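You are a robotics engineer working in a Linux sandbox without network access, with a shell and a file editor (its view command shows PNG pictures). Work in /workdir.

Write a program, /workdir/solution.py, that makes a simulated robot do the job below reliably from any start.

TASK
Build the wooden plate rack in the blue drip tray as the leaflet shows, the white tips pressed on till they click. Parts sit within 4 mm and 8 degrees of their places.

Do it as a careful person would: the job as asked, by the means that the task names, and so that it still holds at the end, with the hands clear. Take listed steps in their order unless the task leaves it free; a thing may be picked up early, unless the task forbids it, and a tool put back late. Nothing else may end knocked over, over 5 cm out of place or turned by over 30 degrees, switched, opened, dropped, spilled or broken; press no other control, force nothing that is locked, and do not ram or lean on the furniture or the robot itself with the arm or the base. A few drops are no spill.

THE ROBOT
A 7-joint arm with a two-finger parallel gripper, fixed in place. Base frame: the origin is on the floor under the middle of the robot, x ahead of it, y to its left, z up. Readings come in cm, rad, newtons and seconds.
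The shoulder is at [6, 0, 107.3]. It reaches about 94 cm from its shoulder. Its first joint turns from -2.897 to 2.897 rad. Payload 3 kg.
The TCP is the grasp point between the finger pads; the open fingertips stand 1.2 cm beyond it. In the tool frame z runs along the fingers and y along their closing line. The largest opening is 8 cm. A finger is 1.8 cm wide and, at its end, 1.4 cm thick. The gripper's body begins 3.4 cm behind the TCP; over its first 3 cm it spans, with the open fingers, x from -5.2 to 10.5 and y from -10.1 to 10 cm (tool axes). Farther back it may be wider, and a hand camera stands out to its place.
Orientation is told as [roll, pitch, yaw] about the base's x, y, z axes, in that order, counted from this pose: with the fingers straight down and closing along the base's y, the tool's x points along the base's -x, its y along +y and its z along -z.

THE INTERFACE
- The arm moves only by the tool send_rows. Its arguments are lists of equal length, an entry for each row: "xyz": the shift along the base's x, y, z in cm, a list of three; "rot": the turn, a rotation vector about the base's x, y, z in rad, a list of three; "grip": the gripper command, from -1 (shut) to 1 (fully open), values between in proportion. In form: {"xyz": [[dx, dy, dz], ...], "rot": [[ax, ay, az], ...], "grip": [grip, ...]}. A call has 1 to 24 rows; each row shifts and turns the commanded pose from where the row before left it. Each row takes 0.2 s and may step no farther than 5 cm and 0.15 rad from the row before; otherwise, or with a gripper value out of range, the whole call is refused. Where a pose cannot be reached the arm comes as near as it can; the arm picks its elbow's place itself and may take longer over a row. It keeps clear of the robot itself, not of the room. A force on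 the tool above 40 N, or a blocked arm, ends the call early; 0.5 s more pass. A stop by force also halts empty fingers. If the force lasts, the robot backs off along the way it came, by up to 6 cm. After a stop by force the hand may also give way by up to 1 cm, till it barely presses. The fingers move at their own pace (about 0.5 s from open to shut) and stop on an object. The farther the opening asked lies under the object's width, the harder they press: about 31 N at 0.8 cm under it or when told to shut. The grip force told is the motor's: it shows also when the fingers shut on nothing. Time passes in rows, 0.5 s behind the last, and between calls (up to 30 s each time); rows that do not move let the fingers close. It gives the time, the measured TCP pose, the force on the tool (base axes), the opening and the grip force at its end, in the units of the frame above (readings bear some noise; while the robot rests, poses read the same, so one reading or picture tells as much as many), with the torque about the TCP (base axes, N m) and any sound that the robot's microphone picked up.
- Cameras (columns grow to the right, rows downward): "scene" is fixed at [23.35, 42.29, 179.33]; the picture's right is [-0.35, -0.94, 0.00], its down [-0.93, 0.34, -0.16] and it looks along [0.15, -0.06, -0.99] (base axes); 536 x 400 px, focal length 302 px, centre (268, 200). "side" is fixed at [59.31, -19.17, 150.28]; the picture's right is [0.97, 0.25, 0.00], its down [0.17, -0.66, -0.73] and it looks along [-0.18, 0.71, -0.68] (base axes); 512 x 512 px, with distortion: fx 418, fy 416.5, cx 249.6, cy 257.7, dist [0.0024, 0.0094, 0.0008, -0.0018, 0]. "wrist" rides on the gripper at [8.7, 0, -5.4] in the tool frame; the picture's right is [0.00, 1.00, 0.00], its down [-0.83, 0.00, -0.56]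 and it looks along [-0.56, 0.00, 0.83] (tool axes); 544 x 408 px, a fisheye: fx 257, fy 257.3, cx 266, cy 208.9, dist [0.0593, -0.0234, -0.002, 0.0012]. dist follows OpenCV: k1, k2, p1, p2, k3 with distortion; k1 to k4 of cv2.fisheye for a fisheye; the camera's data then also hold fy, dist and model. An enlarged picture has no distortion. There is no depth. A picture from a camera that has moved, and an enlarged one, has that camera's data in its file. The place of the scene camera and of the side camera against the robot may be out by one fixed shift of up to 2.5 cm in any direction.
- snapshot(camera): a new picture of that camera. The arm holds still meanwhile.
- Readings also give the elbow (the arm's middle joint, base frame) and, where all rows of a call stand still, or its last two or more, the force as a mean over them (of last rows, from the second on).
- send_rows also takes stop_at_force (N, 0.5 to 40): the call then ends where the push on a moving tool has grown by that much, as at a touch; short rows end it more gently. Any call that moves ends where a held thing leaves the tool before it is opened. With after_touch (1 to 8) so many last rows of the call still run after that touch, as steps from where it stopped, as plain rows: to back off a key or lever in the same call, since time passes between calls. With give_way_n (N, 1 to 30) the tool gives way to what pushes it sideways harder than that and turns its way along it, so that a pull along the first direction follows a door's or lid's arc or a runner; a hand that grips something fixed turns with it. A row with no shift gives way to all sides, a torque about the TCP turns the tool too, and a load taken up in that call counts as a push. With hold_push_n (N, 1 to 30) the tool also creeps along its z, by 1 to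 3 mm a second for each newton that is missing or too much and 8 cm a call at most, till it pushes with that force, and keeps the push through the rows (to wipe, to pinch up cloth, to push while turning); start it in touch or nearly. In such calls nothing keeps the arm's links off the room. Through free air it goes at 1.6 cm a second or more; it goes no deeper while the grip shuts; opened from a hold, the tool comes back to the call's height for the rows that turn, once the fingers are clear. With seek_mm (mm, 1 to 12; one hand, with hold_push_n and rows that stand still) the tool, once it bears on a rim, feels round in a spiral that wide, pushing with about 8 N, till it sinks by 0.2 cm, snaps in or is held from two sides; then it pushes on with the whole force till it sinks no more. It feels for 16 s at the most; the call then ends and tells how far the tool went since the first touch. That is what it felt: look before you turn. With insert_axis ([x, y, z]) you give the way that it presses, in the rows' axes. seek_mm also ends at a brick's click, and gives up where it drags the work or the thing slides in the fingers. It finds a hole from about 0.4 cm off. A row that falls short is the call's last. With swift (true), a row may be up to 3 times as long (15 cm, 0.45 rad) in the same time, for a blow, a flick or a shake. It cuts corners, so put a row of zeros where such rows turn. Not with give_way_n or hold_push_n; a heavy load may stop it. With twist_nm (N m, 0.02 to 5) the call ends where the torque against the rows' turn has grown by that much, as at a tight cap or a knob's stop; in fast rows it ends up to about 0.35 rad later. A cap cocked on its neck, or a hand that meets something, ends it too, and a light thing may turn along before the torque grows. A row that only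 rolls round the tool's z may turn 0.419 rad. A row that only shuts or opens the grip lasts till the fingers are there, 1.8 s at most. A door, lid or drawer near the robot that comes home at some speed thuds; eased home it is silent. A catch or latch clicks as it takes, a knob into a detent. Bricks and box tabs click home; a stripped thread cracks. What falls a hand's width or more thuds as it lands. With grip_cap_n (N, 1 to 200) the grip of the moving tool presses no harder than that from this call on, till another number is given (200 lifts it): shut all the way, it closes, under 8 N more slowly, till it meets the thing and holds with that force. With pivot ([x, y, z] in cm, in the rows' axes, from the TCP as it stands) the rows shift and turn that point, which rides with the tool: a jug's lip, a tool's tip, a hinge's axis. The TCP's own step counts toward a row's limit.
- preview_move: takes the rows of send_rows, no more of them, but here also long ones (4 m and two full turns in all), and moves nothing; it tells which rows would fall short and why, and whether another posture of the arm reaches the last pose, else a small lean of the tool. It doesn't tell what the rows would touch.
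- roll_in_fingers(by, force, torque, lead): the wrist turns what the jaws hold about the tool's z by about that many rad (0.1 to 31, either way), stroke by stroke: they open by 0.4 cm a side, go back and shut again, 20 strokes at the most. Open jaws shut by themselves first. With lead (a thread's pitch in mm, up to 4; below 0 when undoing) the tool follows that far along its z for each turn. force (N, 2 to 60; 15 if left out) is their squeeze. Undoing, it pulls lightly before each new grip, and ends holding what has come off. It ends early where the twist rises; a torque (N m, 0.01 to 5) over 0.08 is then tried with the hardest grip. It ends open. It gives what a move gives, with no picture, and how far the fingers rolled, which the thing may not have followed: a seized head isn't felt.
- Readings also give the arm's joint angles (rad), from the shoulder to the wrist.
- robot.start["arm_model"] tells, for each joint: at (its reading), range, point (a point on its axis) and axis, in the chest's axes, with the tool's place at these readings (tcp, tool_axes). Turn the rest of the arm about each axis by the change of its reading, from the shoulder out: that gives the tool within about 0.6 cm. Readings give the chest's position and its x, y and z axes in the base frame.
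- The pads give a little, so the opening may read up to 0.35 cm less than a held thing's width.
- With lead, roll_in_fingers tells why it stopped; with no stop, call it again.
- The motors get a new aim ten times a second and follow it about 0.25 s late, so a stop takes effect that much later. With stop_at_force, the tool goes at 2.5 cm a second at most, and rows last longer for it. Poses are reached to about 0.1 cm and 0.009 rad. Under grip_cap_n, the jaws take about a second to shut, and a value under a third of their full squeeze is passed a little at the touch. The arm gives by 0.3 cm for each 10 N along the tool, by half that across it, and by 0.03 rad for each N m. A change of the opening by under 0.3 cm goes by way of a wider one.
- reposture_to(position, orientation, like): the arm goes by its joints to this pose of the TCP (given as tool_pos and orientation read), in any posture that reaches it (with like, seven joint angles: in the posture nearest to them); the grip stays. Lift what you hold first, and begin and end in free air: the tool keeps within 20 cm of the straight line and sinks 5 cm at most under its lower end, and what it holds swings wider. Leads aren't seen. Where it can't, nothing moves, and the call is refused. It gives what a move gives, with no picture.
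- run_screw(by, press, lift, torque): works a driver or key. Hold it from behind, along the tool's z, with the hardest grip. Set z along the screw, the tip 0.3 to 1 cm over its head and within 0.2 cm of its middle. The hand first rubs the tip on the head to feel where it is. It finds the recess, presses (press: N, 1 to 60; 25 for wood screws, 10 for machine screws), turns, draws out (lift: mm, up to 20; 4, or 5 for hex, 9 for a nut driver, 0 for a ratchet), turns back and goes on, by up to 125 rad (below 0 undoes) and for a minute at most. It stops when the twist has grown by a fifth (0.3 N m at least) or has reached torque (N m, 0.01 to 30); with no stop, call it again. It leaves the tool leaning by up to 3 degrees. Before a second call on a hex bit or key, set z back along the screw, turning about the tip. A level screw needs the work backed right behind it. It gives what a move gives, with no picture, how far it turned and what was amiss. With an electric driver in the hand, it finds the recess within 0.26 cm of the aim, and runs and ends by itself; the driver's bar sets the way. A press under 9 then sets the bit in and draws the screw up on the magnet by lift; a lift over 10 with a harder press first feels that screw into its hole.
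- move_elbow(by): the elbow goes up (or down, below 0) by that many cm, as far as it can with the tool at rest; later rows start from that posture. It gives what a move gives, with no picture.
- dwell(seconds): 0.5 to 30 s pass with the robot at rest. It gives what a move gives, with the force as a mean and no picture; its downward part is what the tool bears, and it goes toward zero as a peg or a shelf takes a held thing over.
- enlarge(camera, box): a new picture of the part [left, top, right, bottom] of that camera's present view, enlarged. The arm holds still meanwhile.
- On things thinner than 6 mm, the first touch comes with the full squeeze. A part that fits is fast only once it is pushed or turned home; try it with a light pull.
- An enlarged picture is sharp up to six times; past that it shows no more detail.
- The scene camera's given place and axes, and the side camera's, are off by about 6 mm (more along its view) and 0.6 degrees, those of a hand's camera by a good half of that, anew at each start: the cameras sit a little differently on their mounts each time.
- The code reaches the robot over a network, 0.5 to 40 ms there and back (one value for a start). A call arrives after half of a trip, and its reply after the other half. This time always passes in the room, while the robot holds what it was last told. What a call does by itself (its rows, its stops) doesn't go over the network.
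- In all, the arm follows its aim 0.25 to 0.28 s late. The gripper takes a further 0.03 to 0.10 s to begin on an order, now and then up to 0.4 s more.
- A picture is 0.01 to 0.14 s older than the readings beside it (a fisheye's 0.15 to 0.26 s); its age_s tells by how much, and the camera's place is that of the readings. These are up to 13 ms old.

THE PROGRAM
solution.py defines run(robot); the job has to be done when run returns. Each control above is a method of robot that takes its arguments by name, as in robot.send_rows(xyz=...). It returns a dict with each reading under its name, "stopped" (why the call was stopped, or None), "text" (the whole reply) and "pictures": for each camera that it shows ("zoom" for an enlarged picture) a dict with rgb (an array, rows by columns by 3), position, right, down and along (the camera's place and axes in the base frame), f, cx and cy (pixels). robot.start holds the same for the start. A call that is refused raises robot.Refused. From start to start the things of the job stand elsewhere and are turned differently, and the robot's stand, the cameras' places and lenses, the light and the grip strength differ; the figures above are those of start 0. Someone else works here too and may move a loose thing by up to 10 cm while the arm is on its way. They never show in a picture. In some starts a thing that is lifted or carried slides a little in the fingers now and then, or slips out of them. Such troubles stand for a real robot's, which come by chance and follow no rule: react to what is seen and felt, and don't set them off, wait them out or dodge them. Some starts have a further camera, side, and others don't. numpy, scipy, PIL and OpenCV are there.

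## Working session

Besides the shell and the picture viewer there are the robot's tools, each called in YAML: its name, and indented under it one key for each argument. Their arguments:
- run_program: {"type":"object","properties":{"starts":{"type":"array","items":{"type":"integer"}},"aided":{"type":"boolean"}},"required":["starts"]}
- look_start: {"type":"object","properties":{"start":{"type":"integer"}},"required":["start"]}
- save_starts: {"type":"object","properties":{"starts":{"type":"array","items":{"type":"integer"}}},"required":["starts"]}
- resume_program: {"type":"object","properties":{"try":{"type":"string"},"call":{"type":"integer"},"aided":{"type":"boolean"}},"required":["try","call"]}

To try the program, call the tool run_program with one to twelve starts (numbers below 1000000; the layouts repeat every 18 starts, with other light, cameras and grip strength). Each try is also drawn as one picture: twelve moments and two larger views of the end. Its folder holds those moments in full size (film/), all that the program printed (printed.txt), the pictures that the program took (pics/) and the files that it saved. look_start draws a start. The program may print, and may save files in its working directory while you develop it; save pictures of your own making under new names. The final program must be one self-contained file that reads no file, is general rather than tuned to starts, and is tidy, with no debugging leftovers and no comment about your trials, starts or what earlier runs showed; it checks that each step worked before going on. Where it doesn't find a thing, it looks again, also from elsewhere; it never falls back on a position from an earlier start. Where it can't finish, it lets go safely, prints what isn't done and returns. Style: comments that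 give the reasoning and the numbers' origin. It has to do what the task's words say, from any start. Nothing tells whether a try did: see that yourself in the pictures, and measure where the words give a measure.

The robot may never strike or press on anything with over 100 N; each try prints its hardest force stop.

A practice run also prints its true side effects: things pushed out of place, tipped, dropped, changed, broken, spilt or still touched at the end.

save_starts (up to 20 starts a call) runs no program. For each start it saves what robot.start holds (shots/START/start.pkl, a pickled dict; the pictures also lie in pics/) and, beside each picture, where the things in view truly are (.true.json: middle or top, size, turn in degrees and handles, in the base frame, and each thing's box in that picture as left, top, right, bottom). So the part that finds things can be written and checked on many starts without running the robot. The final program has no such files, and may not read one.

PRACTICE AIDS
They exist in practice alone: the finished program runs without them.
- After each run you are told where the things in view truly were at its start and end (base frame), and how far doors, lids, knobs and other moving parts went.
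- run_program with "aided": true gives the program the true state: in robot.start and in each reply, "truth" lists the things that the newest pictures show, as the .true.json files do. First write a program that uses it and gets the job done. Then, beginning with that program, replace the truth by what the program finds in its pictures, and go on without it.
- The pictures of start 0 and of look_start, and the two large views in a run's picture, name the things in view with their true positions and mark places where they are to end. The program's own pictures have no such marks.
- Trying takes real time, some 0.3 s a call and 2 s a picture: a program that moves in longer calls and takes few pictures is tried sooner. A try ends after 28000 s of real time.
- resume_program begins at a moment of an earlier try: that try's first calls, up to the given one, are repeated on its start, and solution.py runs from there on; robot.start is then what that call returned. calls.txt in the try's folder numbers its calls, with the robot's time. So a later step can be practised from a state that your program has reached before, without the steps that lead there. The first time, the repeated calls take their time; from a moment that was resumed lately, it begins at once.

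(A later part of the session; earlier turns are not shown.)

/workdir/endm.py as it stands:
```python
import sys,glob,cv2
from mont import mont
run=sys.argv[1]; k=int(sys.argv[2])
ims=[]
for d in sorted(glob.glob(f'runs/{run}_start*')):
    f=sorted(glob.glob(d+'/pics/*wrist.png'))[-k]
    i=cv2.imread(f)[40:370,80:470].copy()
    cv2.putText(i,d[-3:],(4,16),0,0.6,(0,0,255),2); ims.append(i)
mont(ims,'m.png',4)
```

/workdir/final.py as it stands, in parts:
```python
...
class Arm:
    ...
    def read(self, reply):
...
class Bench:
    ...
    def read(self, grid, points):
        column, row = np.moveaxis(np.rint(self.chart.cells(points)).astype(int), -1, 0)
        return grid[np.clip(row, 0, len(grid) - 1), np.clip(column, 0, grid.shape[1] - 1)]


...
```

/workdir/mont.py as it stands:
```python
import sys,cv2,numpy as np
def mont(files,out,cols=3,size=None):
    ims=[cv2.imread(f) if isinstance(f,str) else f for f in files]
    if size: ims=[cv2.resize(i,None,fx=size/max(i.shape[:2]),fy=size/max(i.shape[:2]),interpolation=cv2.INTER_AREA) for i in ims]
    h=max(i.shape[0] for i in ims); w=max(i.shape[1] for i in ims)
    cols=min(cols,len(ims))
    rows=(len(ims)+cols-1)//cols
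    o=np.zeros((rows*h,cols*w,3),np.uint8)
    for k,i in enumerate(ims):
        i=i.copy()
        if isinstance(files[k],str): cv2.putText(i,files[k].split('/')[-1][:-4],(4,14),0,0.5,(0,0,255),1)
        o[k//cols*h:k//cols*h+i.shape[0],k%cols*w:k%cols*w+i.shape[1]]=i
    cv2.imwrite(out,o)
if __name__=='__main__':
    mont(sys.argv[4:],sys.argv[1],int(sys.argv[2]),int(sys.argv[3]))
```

run_program:
  starts: [144,145,146,147,148,149,150,151,152,153,154,155]

```text
start 144: the program ran to its end; ended at 1277 s after 631 calls; force stops 0; side effects: none; picture: runs/037_start144/film.png
truly, at the start (base frame, cm): blue drip tray middle [51.6, 58.1, 74.8], turned -45.0 degrees; rack foot middle [28.5, 62.3, 76.0], turned -52.0 degrees; rack rail middle [40.3, 42.9, 75.0], turned -45.0 degrees; pale dowel middle [11.4, 67.1, 78.8], turned -61.0 degrees; pale dowel middle [13.9, 62.7, 78.8], turned -61.0 degrees; pale dowel middle [15.8, 69.5, 78.8], turned -61.0 degrees; pale dowel middle [18.2, 65.1, 78.8], turned -61.0 degrees; pale dowel middle [20.2, 71.9, 78.8], turned -61.0 degrees; dark peg middle [22.6, 67.6, 80.5], turned -61.0 degrees; rack foot middle [66.6, 45.9, 76.0], turned -38.0 degrees; rack rail middle [41.0, 48.5, 75.0], turned -43.0 degrees; pale dowel middle [61.8, 24.2, 78.8], turned -14.0 degrees; pale dowel middle [66.6, 23.0, 78.8], turned -14.0 degrees; pale dowel middle [63.0, 29.0, 78.8], turned -14.0 degrees; pale dowel middle [67.8, 27.9, 78.8], turned -14.0 degrees; pale dowel middle [64.2, 33.9, 78.8], turned -14.0 degrees
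truly, at the end (base frame, cm): blue drip tray middle [49.8, 56.2, 74.8], turned -45.0 degrees; rack foot middle [58.7, 47.5, 76.4], turned -45.0 degrees; rack rail middle [55.1, 61.5, 77.8], turned -45.0 degrees; pale dowel middle [46.9, 59.8, 81.3], turned -45.0 degrees; pale dowel middle [51.9, 64.7, 81.3], turned -60.0 degrees; pale dowel middle [48.7, 67.8, 81.3], turned -104.0 degrees; pale dowel middle [50.2, 56.7, 81.3], turned -180.0 degrees; pale dowel middle [55.1, 61.5, 81.3], turned -75.0 degrees; dark peg middle [36.3, 60.5, 80.8], turned -74.0 degrees; rack foot middle [40.9, 65.1, 76.4], turned -45.0 degrees; rack rail middle [50.2, 56.7, 77.8], turned -45.0 degrees; pale dowel middle [58.3, 58.4, 81.3], turned 46.0 degrees; pale dowel middle [53.4, 53.5, 81.3], turned 45.0 degrees; pale dowel middle [56.6, 50.3, 81.3], turned 0.0 degrees; pale dowel middle [43.7, 63.0, 81.3], turned 135.0 degrees; pale dowel middle [61.5, 55.2, 81.3], turned -104.0 degrees
Trouble: the right foot did not go in.
Trouble: the rail has slipped out of the fingers.
Trouble: the dowel has slipped out of the fingers.
The rack is built.

start 145: the program ran to its end; ended at 806 s after 436 calls; force stops 0; side effects: none; picture: runs/037_start145/film.png
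truly, at the start (base frame, cm): blue drip tray middle [46.1, 55.4, 74.8], turned -49.0 degrees; rack foot middle [32.5, 71.9, 76.0], turned 134.0 degrees; rack rail middle [19.8, 49.7, 75.0], turned 136.0 degrees; pale dowel middle [10.8, 75.0, 78.8], turned -58.0 degrees; pale dowel middle [13.5, 70.8, 78.8], turned -58.0 degrees; pale dowel middle [15.1, 77.7, 78.8], turned -58.0 degrees; pale dowel middle [17.7, 73.5, 78.8], turned -58.0 degrees; pale dowel middle [19.3, 80.4, 78.8], turned -58.0 degrees; dark peg middle [22.0, 76.2, 80.5], turned -58.0 degrees; rack foot middle [68.5, 40.3, 76.0], turned -38.0 degrees; rack rail middle [29.3, 48.6, 75.0], turned -41.0 degrees; pale dowel middle [47.7, 27.8, 78.8], turned -46.0 degrees; pale dowel middle [51.2, 24.2, 78.8], turned -46.0 degrees; pale dowel middle [51.3, 31.3, 78.8], turned -46.0 degrees; pale dowel middle [54.8, 27.7, 78.8], turned -46.0 degrees; pale dowel middle [54.9, 34.8, 78.8], turned -46.0 degrees
truly, at the end (base frame, cm): blue drip tray middle [46.1, 55.4, 74.8], turned -49.0 degrees; rack foot middle [37.9, 64.9, 76.4], turned -49.0 degrees; rack rail middle [51.8, 60.4, 77.8], turned 131.0 degrees; pale dowel middle [46.5, 55.7, 81.3], turned -49.0 degrees; pale dowel middle [48.8, 63.7, 81.3], turned -64.0 degrees; pale dowel middle [43.5, 59.1, 81.3], turned -109.0 degrees; pale dowel middle [45.9, 67.2, 81.3], turned -169.0 degrees; pale dowel middle [40.5, 62.5, 81.3], turned -64.0 degrees; dark peg middle [33.0, 60.6, 80.8], turned -64.0 degrees; rack foot middle [54.4, 46.0, 76.4], turned -49.0 degrees; rack rail middle [46.5, 55.7, 77.8], turned -49.0 degrees; pale dowel middle [54.8, 57.0, 81.3], turned 12.0 degrees; pale dowel middle [52.4, 48.9, 81.3], turned -34.0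 degrees; pale dowel middle [51.8, 60.4, 81.3], turned -110.0 degrees; pale dowel middle [49.5, 52.3, 81.3], turned 176.0 degrees; pale dowel middle [57.7, 53.6, 81.3], turned -109.0 degrees
The rack is built.

start 146: the program ran to its end; ended at 978 s after 517 calls; force stops 0; side effects: none; picture: runs/037_start146/film.png
truly, at the start (base frame, cm): blue drip tray middle [51.6, 52.5, 74.8], turned -41.0 degrees; rack foot middle [29.8, 60.9, 76.0], turned -47.0 degrees; rack rail middle [32.4, 39.6, 75.0], turned 134.0 degrees; pale dowel middle [22.7, 70.6, 78.8], turned -33.0 degrees; pale dowel middle [26.9, 67.9, 78.8], turned -33.0 degrees; pale dowel middle [25.4, 74.8, 78.8], turned -33.0 degrees; pale dowel middle [29.6, 72.1, 78.8], turned -33.0 degrees; pale dowel middle [28.1, 79.0, 78.8], turned -33.0 degrees; dark peg middle [32.3, 76.3, 80.5], turned -33.0 degrees; rack foot middle [63.1, 36.9, 76.0], turned -44.0 degrees; rack rail middle [44.1, 36.5, 75.0], turned -45.0 degrees; pale dowel middle [61.7, 26.6, 78.8], turned -81.0 degrees; pale dowel middle [62.5, 21.7, 78.8], turned -81.0 degrees; pale dowel middle [66.7, 27.4, 78.8], turned -81.0 degrees; pale dowel middle [67.4, 22.5, 78.8], turned -81.0 degrees; pale dowel middle [71.6, 28.2, 78.8], turned -81.0 degrees
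truly, at the end (base frame, cm): blue drip tray middle [51.6, 52.5, 74.8], turned -41.0 degrees; rack foot middle [42.1, 60.6, 76.4], turned -42.0 degrees; rack rail middle [56.5, 57.9, 77.8], turned 139.0 degrees; pale dowel middle [53.1, 60.8, 81.3], turned -86.0 degrees; pale dowel middle [56.5, 57.9, 81.3], turned -42.0 degrees; pale dowel middle [48.5, 55.6, 81.3], turned -101.0 degrees; pale dowel middle [49.8, 63.8, 81.3], turned -162.0 degrees; pale dowel middle [45.1, 58.6, 81.3], turned -101.0 degrees; dark peg middle [56.5, 39.2, 80.8], turned -71.0 degrees; rack foot middle [60.9, 44.1, 76.4], turned -42.0 degrees; rack rail middle [51.9, 52.7, 77.8], turned 139.0 degrees; pale dowel middle [63.2, 51.9, 81.3], turned -86.0 degrees; pale dowel middle [59.8, 54.9, 81.3], turned -86.0 degrees; pale dowel middle [58.6, 46.7, 81.3], turned -132.0 degrees; pale dowel middle [51.8, 52.7, 81.3], turned -177.0 degrees; pale dowel middle [55.2, 49.7, 81.3], turned -146.0 degrees
Trouble: the rail has slipped out of the fingers.
The rack is built.

start 147: the program ran to its end; ended at 836 s after 457 calls; force stops 0; side effects: none; picture: runs/037_start147/film.png
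truly, at the start (base frame, cm): blue drip tray middle [53.4, 47.0, 74.8], turned -44.0 degrees; rack foot middle [38.6, 71.5, 76.0], turned -165.0 degrees; rack rail middle [35.8, 33.7, 75.0], turned -39.0 degrees; pale dowel middle [23.7, 57.4, 78.8], turned -29.0 degrees; pale dowel middle [28.1, 55.0, 78.8], turned -29.0 degrees; pale dowel middle [26.1, 61.7, 78.8], turned -29.0 degrees; pale dowel middle [30.5, 59.3, 78.8], turned -29.0 degrees; pale dowel middle [28.6, 66.1, 78.8], turned -29.0 degrees; dark peg middle [32.9, 63.7, 80.5], turned -29.0 degrees; rack foot middle [58.0, 24.6, 76.0], turned -52.0 degrees; rack rail middle [43.0, 36.8, 75.0], turned -44.0 degrees; pale dowel middle [59.9, 12.8, 78.8], turned -42.0 degrees; pale dowel middle [63.6, 9.4, 78.8], turned -42.0 degrees; pale dowel middle [63.2, 16.5, 78.8], turned -42.0 degrees; pale dowel middle [66.9, 13.1, 78.8], turned -42.0 degrees; pale dowel middle [66.5, 20.2, 78.8], turned -42.0 degrees
truly, at the end (base frame, cm): blue drip tray middle [53.4, 47.0, 74.8], turned -44.0 degrees; rack foot middle [44.3, 55.7, 76.4], turned -44.0 degrees; rack rail middle [58.5, 52.4, 77.8], turned -44.0 degrees; pale dowel middle [55.2, 55.5, 81.3], turned -28.0 degrees; pale dowel middle [52.1, 58.6, 81.3], turned -74.0 degrees; pale dowel middle [47.2, 53.7, 81.3], turned -134.0 degrees; pale dowel middle [50.4, 50.6, 81.3], turned -179.0 degrees; pale dowel middle [58.5, 52.4, 81.3], turned -133.0 degrees; dark peg middle [39.8, 51.1, 80.8], turned -29.0 degrees; rack foot middle [62.3, 38.2, 76.4], turned -44.0 degrees; rack rail middle [53.7, 47.4, 77.8], turned -44.0 degrees; pale dowel middle [65.0, 46.1, 81.3], turned -44.0 degrees; pale dowel middle [56.9, 44.2, 81.3], turned -29.0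 degrees; pale dowel middle [53.6, 47.4, 81.3], turned -165.0 degrees; pale dowel middle [60.1, 41.1, 81.3], turned 135.0 degrees; pale dowel middle [61.7, 49.2, 81.3], turned -134.0 degrees
The rack is built.

start 148: the program ran to its end; ended at 978 s after 536 calls; force stops 1, the hardest at 40 N; side effects: none; picture: runs/037_start148/film.png
truly, at the start (base frame, cm): blue drip tray middle [62.8, 52.0, 74.8], turned -48.0 degrees; rack foot middle [48.8, 68.5, 76.0], turned -55.0 degrees; rack rail middle [45.0, 39.7, 75.0], turned -39.0 degrees; pale dowel middle [27.6, 63.7, 78.8], turned -42.0 degrees; pale dowel middle [31.3, 60.3, 78.8], turned -42.0 degrees; pale dowel middle [31.0, 67.4, 78.8], turned -42.0 degrees; pale dowel middle [34.7, 64.0, 78.8], turned -42.0 degrees; pale dowel middle [34.4, 71.1, 78.8], turned -42.0 degrees; dark peg middle [38.1, 67.7, 80.5], turned -42.0 degrees; rack foot middle [78.6, 36.0, 76.0], turned -46.0 degrees; rack rail middle [53.4, 39.3, 75.0], turned -47.0 degrees; pale dowel middle [72.4, 20.9, 78.8], turned -39.0 degrees; pale dowel middle [76.3, 17.7, 78.8], turned -39.0 degrees; pale dowel middle [75.5, 24.8, 78.8], turned -39.0 degrees; pale dowel middle [79.4, 21.6, 78.8], turned -39.0 degrees; pale dowel middle [78.7, 28.7, 78.8], turned -39.0 degrees
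truly, at the end (base frame, cm): blue drip tray middle [61.1, 50.1, 74.8], turned -48.0 degrees; rack foot middle [52.6, 59.3, 76.4], turned -47.0 degrees; rack rail middle [66.5, 55.1, 77.8], turned -47.0 degrees; pale dowel middle [63.4, 58.4, 81.3], turned -48.0 degrees; pale dowel middle [60.4, 61.7, 81.3], turned -77.0 degrees; pale dowel middle [58.4, 53.7, 81.3], turned -107.0 degrees; pale dowel middle [61.4, 50.4, 81.3], turned 117.0 degrees; pale dowel middle [55.3, 57.0, 81.3], turned -107.0 degrees; dark peg middle [47.8, 54.9, 80.8], turned -48.0 degrees; rack foot middle [69.5, 40.9, 76.4], turned -47.0 degrees; rack rail middle [61.4, 50.4, 77.8], turned -48.0 degrees; pale dowel middle [66.5, 55.1, 81.3], turned -47.0 degrees; pale dowel middle [69.5, 51.8, 81.3], turned -48.0 degrees; pale dowel middle [72.6, 48.5, 81.3], turned -33.0 degrees; pale dowel middle [67.5, 43.7, 81.3], turned 133.0 degrees; pale dowel middle [64.4, 47.0, 81.3], turned -153.0 degrees
The rack is built.

start 149: the program ran to its end; ended at 835 s after 460 calls; force stops 0; side effects: none; picture: runs/037_start149/film.png
truly, at the start (base frame, cm): blue drip tray middle [49.1, 51.3, 74.8], turned -45.0 degrees; rack foot middle [29.1, 62.8, 76.0], turned -48.0 degrees; rack rail middle [32.3, 40.0, 75.0], turned -50.0 degrees; pale dowel middle [15.6, 64.3, 78.8], turned -46.0 degrees; pale dowel middle [19.0, 60.7, 78.8], turned -46.0 degrees; pale dowel middle [19.2, 67.8, 78.8], turned -46.0 degrees; pale dowel middle [22.7, 64.2, 78.8], turned -46.0 degrees; pale dowel middle [22.8, 71.3, 78.8], turned -46.0 degrees; dark peg middle [26.3, 67.6, 80.5], turned -46.0 degrees; rack foot middle [64.3, 31.7, 76.0], turned -45.0 degrees; rack rail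 middle [37.1, 42.8, 75.0], turned -43.0 degrees; pale dowel middle [62.0, 17.9, 78.8], turned -35.0 degrees; pale dowel middle [66.1, 15.1, 78.8], turned -35.0 degrees; pale dowel middle [64.9, 22.0, 78.8], turned -35.0 degrees; pale dowel middle [69.0, 19.1, 78.8], turned -35.0 degrees; pale dowel middle [67.7, 26.1, 78.8], turned -35.0 degrees
truly, at the end (base frame, cm): blue drip tray middle [49.1, 51.3, 74.8], turned -45.0 degrees; rack foot middle [57.8, 42.4, 76.4], turned -45.0 degrees; rack rail middle [54.2, 56.5, 77.8], turned -45.0 degrees; pale dowel middle [47.8, 62.9, 81.3], turned -45.0 degrees; pale dowel middle [54.2, 56.5, 81.3], turned -46.0 degrees; pale dowel middle [49.3, 51.6, 81.3], turned -104.0 degrees; pale dowel middle [46.1, 54.8, 81.3], turned -179.0 degrees; pale dowel middle [51.1, 59.7, 81.3], turned -76.0 degrees; dark peg middle [35.6, 55.4, 80.8], turned -61.0 degrees; rack foot middle [40.2, 60.1, 76.4], turned -45.0 degrees; rack rail middle [49.3, 51.6, 77.8], turned -45.0 degrees; pale dowel middle [57.4, 53.3, 81.3], turned 15.0 degrees; pale dowel middle [52.5, 48.3, 81.3], turned 30.0 degrees; pale dowel middle [55.7, 45.2, 81.3], turned -135.0 degrees; pale dowel middle [42.9, 57.9, 81.3], turned -165.0 degrees; pale dowel middle [60.6, 50.1, 81.3], turned -105.0 degrees
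The rack is built.

start 150: the program ran to its end; ended at 1159 s after 589 calls; force stops 0; side effects: none; picture: runs/037_start150/film.png
truly, at the start (base frame, cm): blue drip tray middle [55.2, 64.3, 74.8], turned -47.0 degrees; rack foot middle [37.9, 83.2, 76.0], turned -179.0 degrees; rack rail middle [40.0, 47.5, 75.0], turned -47.0 degrees; pale dowel middle [20.9, 66.5, 78.8], turned -37.0 degrees; pale dowel middle [24.9, 63.5, 78.8], turned -37.0 degrees; pale dowel middle [23.9, 70.5, 78.8], turned -37.0 degrees; pale dowel middle [27.9, 67.5, 78.8], turned -37.0 degrees; pale dowel middle [26.9, 74.5, 78.8], turned -37.0 degrees; dark peg middle [30.9, 71.4, 80.5], turned -37.0 degrees; rack foot middle [66.8, 47.7, 76.0], turned -45.0 degrees; rack rail middle [47.9, 47.1, 75.0], turned -41.0 degrees; pale dowel middle [58.1, 30.2, 78.8], turned -63.0 degrees; pale dowel middle [60.4, 25.7, 78.8], turned -63.0 degrees; pale dowel middle [62.5, 32.4, 78.8], turned -63.0 degrees; pale dowel middle [64.8, 28.0, 78.8], turned -63.0 degrees; pale dowel middle [67.0, 34.7, 78.8], turned -63.0 degrees
truly, at the end (base frame, cm): blue drip tray middle [53.0, 62.4, 74.8], turned -45.0 degrees; rack foot middle [61.9, 53.6, 76.4], turned -46.0 degrees; rack rail middle [58.4, 67.7, 77.8], turned -45.0 degrees; pale dowel middle [58.4, 67.7, 81.3], turned -45.0 degrees; pale dowel middle [61.6, 64.5, 81.3], turned -45.0 degrees; pale dowel middle [52.1, 74.0, 81.3], turned -164.0 degrees; pale dowel middle [55.2, 70.9, 81.3], turned -165.0 degrees; pale dowel middle [53.4, 62.8, 81.3], turned -90.0 degrees; dark peg middle [39.7, 66.7, 80.8], turned -45.0 degrees; rack foot middle [44.3, 71.3, 76.4], turned -45.0 degrees; rack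 rail middle [53.4, 62.9, 77.8], turned -45.0 degrees; pale dowel middle [64.8, 61.3, 81.3], turned -75.0 degrees; pale dowel middle [50.2, 66.1, 81.3], turned 0.0 degrees; pale dowel middle [56.6, 59.7, 81.3], turned -105.0 degrees; pale dowel middle [47.1, 69.2, 81.3], turned -75.0 degrees; pale dowel middle [59.8, 56.5, 81.3], turned -105.0 degrees
Trouble: the foot has slipped out of the fingers.
Trouble: the cup has slipped out of the fingers.
The rack is built.

start 151: the program ran to its end; ended at 832 s after 448 calls; force stops 0; side effects: none; picture: runs/037_start151/film.png
truly, at the start (base frame, cm): blue drip tray middle [70.8, 10.8, 74.8], turned -95.0 degrees; rack foot middle [73.1, 31.3, 76.0], turned -90.0 degrees; rack rail middle [50.2, 15.9, 75.0], turned -92.0 degrees; pale dowel middle [58.2, 45.3, 78.8], turned -110.0 degrees; pale dowel middle [56.5, 40.6, 78.8], turned -110.0 degrees; pale dowel middle [62.9, 43.6, 78.8], turned -110.0 degrees; pale dowel middle [61.2, 38.9, 78.8], turned -110.0 degrees; pale dowel middle [67.6, 41.9, 78.8], turned -110.0 degrees; dark peg middle [65.9, 37.2, 80.5], turned -110.0 degrees; rack foot middle [57.1, -26.1, 76.0], turned -93.0 degrees; rack rail middle [55.4, 13.8, 75.0], turned -93.0 degrees; pale dowel middle [50.1, -14.8, 78.8], turned -96.0 degrees; pale dowel middle [49.5, -19.7, 78.8], turned -96.0 degrees; pale dowel middle [55.0, -15.3, 78.8], turned -96.0 degrees; pale dowel middle [54.5, -20.3, 78.8], turned -96.0 degrees; pale dowel middle [60.0, -15.8, 78.8], turned -96.0 degrees
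truly, at the end (base frame, cm): blue drip tray middle [70.8, 10.8, 74.8], turned -94.0 degrees; rack foot middle [71.7, 23.3, 76.4], turned -95.0 degrees; rack rail middle [78.1, 10.2, 77.8], turned -94.0 degrees; pale dowel middle [71.5, 15.3, 81.3], turned -155.0 degrees; pale dowel middle [78.5, 14.6, 81.3], turned -125.0 degrees; pale dowel middle [78.8, 19.1, 81.3], turned -155.0 degrees; pale dowel middle [71.2, 10.8, 81.3], turned 131.0 degrees; pale dowel middle [78.1, 10.2, 81.3], turned -125.0 degrees; dark peg middle [65.2, 23.8, 80.8], turned -110.0 degrees; rack foot middle [69.8, -1.6, 76.4], turned -95.0 degrees; rack rail middle [71.2, 10.8, 77.8], turned -94.0 degrees; pale dowel middle [77.8, 5.7, 81.3], turned -34.0 degrees; pale dowel middle [70.8, 6.3, 81.3], turned -50.0 degrees; pale dowel middle [70.5, 1.9, 81.3], turned 175.0 degrees; pale dowel middle [71.9, 19.8, 81.3], turned 130.0 degrees; pale dowel middle [77.4, 1.2, 81.3], turned -155.0 degrees
The rack is built.

start 152: the program ran to its end; ended at 975 s after 537 calls; force stops 0; side effects: none; picture: runs/037_start152/film.png
truly, at the start (base frame, cm): blue drip tray middle [52.3, 62.1, 74.8], turned -45.0 degrees; rack foot middle [39.3, 75.9, 76.0], turned -42.0 degrees; rack rail middle [34.2, 51.6, 75.0], turned -47.0 degrees; pale dowel middle [20.2, 77.3, 78.8], turned -69.0 degrees; pale dowel middle [22.0, 72.6, 78.8], turned -69.0 degrees; pale dowel middle [24.8, 79.1, 78.8], turned -69.0 degrees; pale dowel middle [26.6, 74.4, 78.8], turned -69.0 degrees; pale dowel middle [29.5, 80.9, 78.8], turned -69.0 degrees; dark peg middle [31.3, 76.2, 80.5], turned -69.0 degrees; rack foot middle [61.1, 44.0, 76.0], turned -49.0 degrees; rack rail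 middle [42.3, 50.4, 75.0], turned -46.0 degrees; pale dowel middle [56.0, 27.8, 78.8], turned -43.0 degrees; pale dowel middle [59.7, 24.5, 78.8], turned -43.0 degrees; pale dowel middle [59.4, 31.5, 78.8], turned -43.0 degrees; pale dowel middle [63.1, 28.1, 78.8], turned -43.0 degrees; pale dowel middle [62.8, 35.2, 78.8], turned -43.0 degrees
truly, at the end (base frame, cm): blue drip tray middle [50.3, 60.2, 74.8], turned -45.0 degrees; rack foot middle [59.3, 51.5, 76.4], turned -45.0 degrees; rack rail middle [55.6, 65.6, 77.8], turned -45.0 degrees; pale dowel middle [52.4, 68.8, 81.3], turned -30.0 degrees; pale dowel middle [55.6, 65.6, 81.3], turned -75.0 degrees; pale dowel middle [47.6, 63.9, 81.3], turned -90.0 degrees; pale dowel middle [49.1, 71.9, 81.3], turned -90.0 degrees; pale dowel middle [44.3, 67.0, 81.3], turned -135.0 degrees; dark peg middle [36.9, 64.5, 80.8], turned -75.0 degrees; rack foot middle [41.5, 69.1, 76.4], turned -45.0 degrees; rack rail middle [50.7, 60.7, 77.8], turned -45.0 degrees; pale dowel middle [58.7, 62.4, 81.3], turned 15.0 degrees; pale dowel middle [53.9, 57.5, 81.3], turned 15.0 degrees; pale dowel middle [57.1, 54.3, 81.3], turned -135.0 degrees; pale dowel middle [50.7, 60.7, 81.3], turned -180.0 degrees; pale dowel middle [62.0, 59.2, 81.3], turned -105.0 degrees
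The rack is built.

start 153: the program ran to its end; ended at 814 s after 445 calls; force stops 0; side effects: none; picture: runs/037_start153/film.png
truly, at the start (base frame, cm): blue drip tray middle [53.2, 47.9, 74.8], turned -48.0 degrees; rack foot middle [42.2, 68.2, 76.0], turned -47.0 degrees; rack rail middle [23.7, 48.0, 75.0], turned -42.0 degrees; pale dowel middle [19.1, 59.9, 78.8], turned -41.0 degrees; pale dowel middle [22.9, 56.6, 78.8], turned -41.0 degrees; pale dowel middle [22.4, 63.7, 78.8], turned -41.0 degrees; pale dowel middle [26.2, 60.4, 78.8], turned -41.0 degrees; pale dowel middle [25.7, 67.4, 78.8], turned -41.0 degrees; dark peg middle [29.4, 64.1, 80.5], turned -41.0 degrees; rack foot middle [65.3, 31.8, 76.0], turned -45.0 degrees; rack rail middle [43.8, 35.9, 75.0], turned -41.0 degrees; pale dowel middle [61.1, 20.4, 78.8], turned -41.0 degrees; pale dowel middle [64.9, 17.1, 78.8], turned -41.0 degrees; pale dowel middle [64.4, 24.2, 78.8], turned -41.0 degrees; pale dowel middle [68.2, 20.8, 78.8], turned -41.0 degrees; pale dowel middle [67.7, 27.9, 78.8], turned -41.0 degrees
truly, at the end (base frame, cm): blue drip tray middle [53.2, 47.9, 74.8], turned -48.0 degrees; rack foot middle [44.7, 57.2, 76.4], turned -47.0 degrees; rack rail middle [58.6, 53.1, 77.8], turned -47.0 degrees; pale dowel middle [53.6, 48.4, 81.3], turned -47.0 degrees; pale dowel middle [55.5, 56.4, 81.3], turned -47.0 degrees; pale dowel middle [50.5, 51.7, 81.3], turned -107.0 degrees; pale dowel middle [47.4, 55.0, 81.3], turned 178.0 degrees; pale dowel middle [52.5, 59.7, 81.3], turned -78.0 degrees; dark peg middle [39.9, 52.8, 80.8], turned -47.0 degrees; rack foot middle [61.7, 38.8, 76.4], turned -47.0 degrees; rack rail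 middle [53.6, 48.4, 77.8], turned 133.0 degrees; pale dowel middle [61.7, 49.8, 81.3], turned -47.0 degrees; pale dowel middle [59.7, 41.8, 81.3], turned -18.0 degrees; pale dowel middle [58.6, 53.1, 81.3], turned -107.0 degrees; pale dowel middle [56.7, 45.1, 81.3], turned 118.0 degrees; pale dowel middle [64.7, 46.5, 81.3], turned -108.0 degrees
The rack is built.

start 154: the program ran to its end; ended at 957 s after 523 calls; force stops 0; side effects: none; picture: runs/037_start154/film.png
truly, at the start (base frame, cm): blue drip tray middle [54.2, 56.4, 74.8], turned -51.0 degrees; rack foot middle [41.2, 73.2, 76.0], turned 146.0 degrees; rack rail middle [38.0, 38.8, 75.0], turned -42.0 degrees; pale dowel middle [21.8, 70.0, 78.8], turned -45.0 degrees; pale dowel middle [25.3, 66.4, 78.8], turned -45.0 degrees; pale dowel middle [25.4, 73.5, 78.8], turned -45.0 degrees; pale dowel middle [28.9, 69.9, 78.8], turned -45.0 degrees; pale dowel middle [28.9, 77.0, 78.8], turned -45.0 degrees; dark peg middle [32.4, 73.4, 80.5], turned -45.0 degrees; rack foot middle [83.9, 41.7, 76.0], turned 37.0 degrees; rack rail middle [40.7, 45.1, 75.0], turned -48.0 degrees; pale dowel middle [57.2, 20.9, 78.8], turned -50.0 degrees; pale dowel middle [60.4, 17.1, 78.8], turned -50.0 degrees; pale dowel middle [61.1, 24.1, 78.8], turned -50.0 degrees; pale dowel middle [64.3, 20.3, 78.8], turned -50.0 degrees; pale dowel middle [64.9, 27.3, 78.8], turned -50.0 degrees
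truly, at the end (base frame, cm): blue drip tray middle [52.0, 54.5, 74.8], turned -51.0 degrees; rack foot middle [44.0, 64.2, 76.4], turned -50.0 degrees; rack rail middle [57.6, 59.2, 77.8], turned -51.0 degrees; pale dowel middle [54.8, 62.7, 81.3], turned -51.0 degrees; pale dowel middle [57.6, 59.2, 81.3], turned -51.0 degrees; pale dowel middle [52.2, 54.8, 81.3], turned -111.0 degrees; pale dowel middle [52.0, 66.2, 81.3], turned -171.0 degrees; pale dowel middle [46.5, 61.8, 81.3], turned -66.0 degrees; dark peg middle [39.0, 60.0, 80.8], turned -51.0 degrees; rack foot middle [59.7, 44.8, 76.4], turned -51.0 degrees; rack rail middle [52.2, 54.8, 77.8], turned -51.0 degrees; pale dowel middle [60.5, 55.7, 81.3], turned 9.0 degrees; pale dowel middle [55.0, 51.3, 81.3], turned 10.0 degrees; pale dowel middle [57.9, 47.8, 81.3], turned -141.0 degrees; pale dowel middle [49.4, 58.3, 81.3], turned 174.0 degrees; pale dowel middle [63.3, 52.2, 81.3], turned -111.0 degrees
The rack is built.

start 155: the program ran to its end; ended at 918 s after 484 calls; force stops 0; side effects: none; picture: runs/037_start155/film.png
truly, at the start (base frame, cm): blue drip tray middle [54.9, 55.6, 74.8], turned -48.0 degrees; rack foot middle [39.9, 68.0, 76.0], turned -45.0 degrees; rack rail middle [34.0, 44.8, 75.0], turned -47.0 degrees; pale dowel middle [25.0, 69.5, 78.8], turned -22.0 degrees; pale dowel middle [29.6, 67.6, 78.8], turned -22.0 degrees; pale dowel middle [26.8, 74.1, 78.8], turned -22.0 degrees; pale dowel middle [31.5, 72.3, 78.8], turned -22.0 degrees; pale dowel middle [28.7, 78.7, 78.8], turned -22.0 degrees; dark peg middle [33.3, 76.9, 80.5], turned -22.0 degrees; rack foot middle [69.6, 41.4, 76.0], turned -43.0 degrees; rack rail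 middle [44.3, 44.7, 75.0], turned -40.0 degrees; pale dowel middle [60.6, 21.6, 78.8], turned -36.0 degrees; pale dowel middle [64.6, 18.7, 78.8], turned -36.0 degrees; pale dowel middle [63.5, 25.6, 78.8], turned -36.0 degrees; pale dowel middle [67.5, 22.7, 78.8], turned -36.0 degrees; pale dowel middle [66.4, 29.7, 78.8], turned -36.0 degrees
truly, at the end (base frame, cm): blue drip tray middle [52.9, 53.8, 74.8], turned -48.0 degrees; rack foot middle [44.5, 63.1, 76.4], turned -47.0 degrees; rack rail middle [58.4, 58.9, 77.8], turned -48.0 degrees; pale dowel middle [55.4, 62.2, 81.3], turned -18.0 degrees; pale dowel middle [58.4, 58.8, 81.3], turned -48.0 degrees; pale dowel middle [53.3, 54.2, 81.3], turned -108.0 degrees; pale dowel middle [52.4, 65.5, 81.3], turned -167.0 degrees; pale dowel middle [47.2, 60.9, 81.3], turned -93.0 degrees; dark peg middle [56.5, 40.2, 80.8], turned -47.0 degrees; rack foot middle [61.3, 44.6, 76.4], turned -47.0 degrees; rack rail middle [53.3, 54.2, 77.8], turned 132.0 degrees; pale dowel middle [61.5, 55.5, 81.3], turned 12.0 degrees; pale dowel middle [56.3, 50.8, 81.3], turned 13.0 degrees; pale dowel middle [59.3, 47.5, 81.3], turned -138.0 degrees; pale dowel middle [50.2, 57.5, 81.3], turned -168.0 degrees; pale dowel middle [64.5, 52.2, 81.3], turned -108.0 degrees
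Trouble: the rail is no longer where it was.
The rack is built.
```

```bash
cd /workdir && python3 endm.py 037 2 && python3 - <<'EOF'
import re
s=open('chk.py').read()
new='''D={
144:((49.8,56.2,-45),"58.7 47.5 55.1 61.5 46.9 59.8 51.9 64.7 48.7 67.8 50.2 56.7 55.1 61.5 36.3 60.5 40.9 65.1 50.2 56.7 58.3 58.4 53.4 53.5 56.6 50.3 43.7 63.0 61.5 55.2"),
145:((46.1,55.4,-49),"37.9 64.9 51.8 60.4 46.5 55.7 48.8 63.7 43.5 59.1 45.9 67.2 40.5 62.5 33.0 60.6 54.4 46.0 46.5 55.7 54.8 57.0 52.4 48.9 51.8 60.4 49.5 52.3 57.7 53.6"),
146:((51.6,52.5,-41),"42.1 60.6 56.5 57.9 53.1 60.8 56.5 57.9 48.5 55.6 49.8 63.8 45.1 58.6 56.5 39.2 60.9 44.1 51.9 52.7 63.2 51.9 59.8 54.9 58.6 46.7 51.8 52.7 55.2 49.7"),
147:((53.4,47.0,-44),"44.3 55.7 58.5 52.4 55.2 55.5 52.1 58.6 47.2 53.7 50.4 50.6 58.5 52.4 39.8 51.1 62.3 38.2 53.7 47.4 65.0 46.1 56.9 44.2 53.6 47.4 60.1 41.1 61.7 49.2"),
148:((61.1,50.1,-48),"52.6 59.3 66.5 55.1 63.4 58.4 60.4 61.7 58.4 53.7 61.4 50.4 55.3 57.0 47.8 54.9 69.5 40.9 61.4 50.4 66.5 55.1 69.5 51.8 72.6 48.5 67.5 43.7 64.4 47.0"),
149:((49.1,51.3,-45),"57.8 42.4 54.2 56.5 47.8 62.9 54.2 56.5 49.3 51.6 46.1 54.8 51.1 59.7 35.6 55.4 40.2 60.1 49.3 51.6 57.4 53.3 52.5 48.3 55.7 45.2 42.9 57.9 60.6 50.1"),
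150:((53.0,62.4,-45),"61.9 53.6 58.4 67.7 58.4 67.7 61.6 64.5 52.1 74.0 55.2 70.9 53.4 62.8 39.7 66.7 44.3 71.3 53.4 62.9 64.8 61.3 50.2 66.1 56.6 59.7 47.1 69.2 59.8 56.5"),
151:((70.8,10.8,-94),"71.7 23.3 78.1 10.2 71.5 15.3 78.5 14.6 78.8 19.1 71.2 10.8 78.1 10.2 65.2 23.8 69.8 -1.6 71.2 10.8 77.8 5.7 70.8 6.3 70.5 1.9 71.9 19.8 77.4 1.2"),
152:((50.3,60.2,-45),"59.3 51.5 55.6 65.6 52.4 68.8 55.6 65.6 47.6 63.9 49.1 71.9 44.3 67.0 36.9 64.5 41.5 69.1 50.7 60.7 58.7 62.4 53.9 57.5 57.1 54.3 50.7 60.7 62.0 59.2"),
153:((53.2,47.9,-48),"44.7 57.2 58.6 53.1 53.6 48.4 55.5 56.4 50.5 51.7 47.4 55.0 52.5 59.7 39.9 52.8 61.7 38.8 53.6 48.4 61.7 49.8 59.7 41.8 58.6 53.1 56.7 45.1 64.7 46.5"),
154:((52.0,54.5,-51),"44.0 64.2 57.6 59.2 54.8 62.7 57.6 59.2 52.2 54.8 52.0 66.2 46.5 61.8 39.0 60.0 59.7 44.8 52.2 54.8 60.5 55.7 55.0 51.3 57.9 47.8 49.4 58.3 63.3 52.2"),
155:((52.9,53.8,-48),"44.5 63.1 58.4 58.9 55.4 62.2 58.4 58.8 53.3 54.2 52.4 65.5 47.2 60.9 56.5 40.2 61.3 44.6 53.3 54.2 61.5 55.5 56.3 50.8 59.3 47.5 50.2 57.5 64.5 52.2"),
}
N='''
exec(re.sub(r'D=\{.*?\}\nN=',new,s,flags=re.S))
EOF
```

```text
144 [0.26 0.2  0.15 0.15 0.18] mean off [-0.05  0.05]
145 [0.21 0.16 0.12 0.13 0.17] mean off [-0.    0.03]
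146 [0.32 0.32 0.37 0.42 0.47] mean off [ 0.1  -0.23]
147 [0.25 0.21 0.17 0.2  0.26] mean off [-0.08 -0.07]
148 [0.37 0.32 0.27 0.24 0.21] mean off [-0.05 -0.12]
149 [0.35 0.3  0.25 0.26 0.3 ] mean off [-0.04 -0.17]
150 [0.22 0.18 0.17 0.22 0.27] mean off [0.03 0.1 ]
151 [0.2  0.22 0.27 0.32 0.37] mean off [ 0.02 -0.12]
152 [0.32 0.27 0.21 0.23 0.25] mean off [-0.05  0.09]
153 [0.38 0.33 0.3  0.26 0.22] mean off [-0.16  0.05]
154 [0.29 0.26 0.23 0.24 0.26] mean off [-0.1  -0.15]
155 [0.2  0.15 0.11 0.1  0.13] mean off [-0.04  0.02]
```

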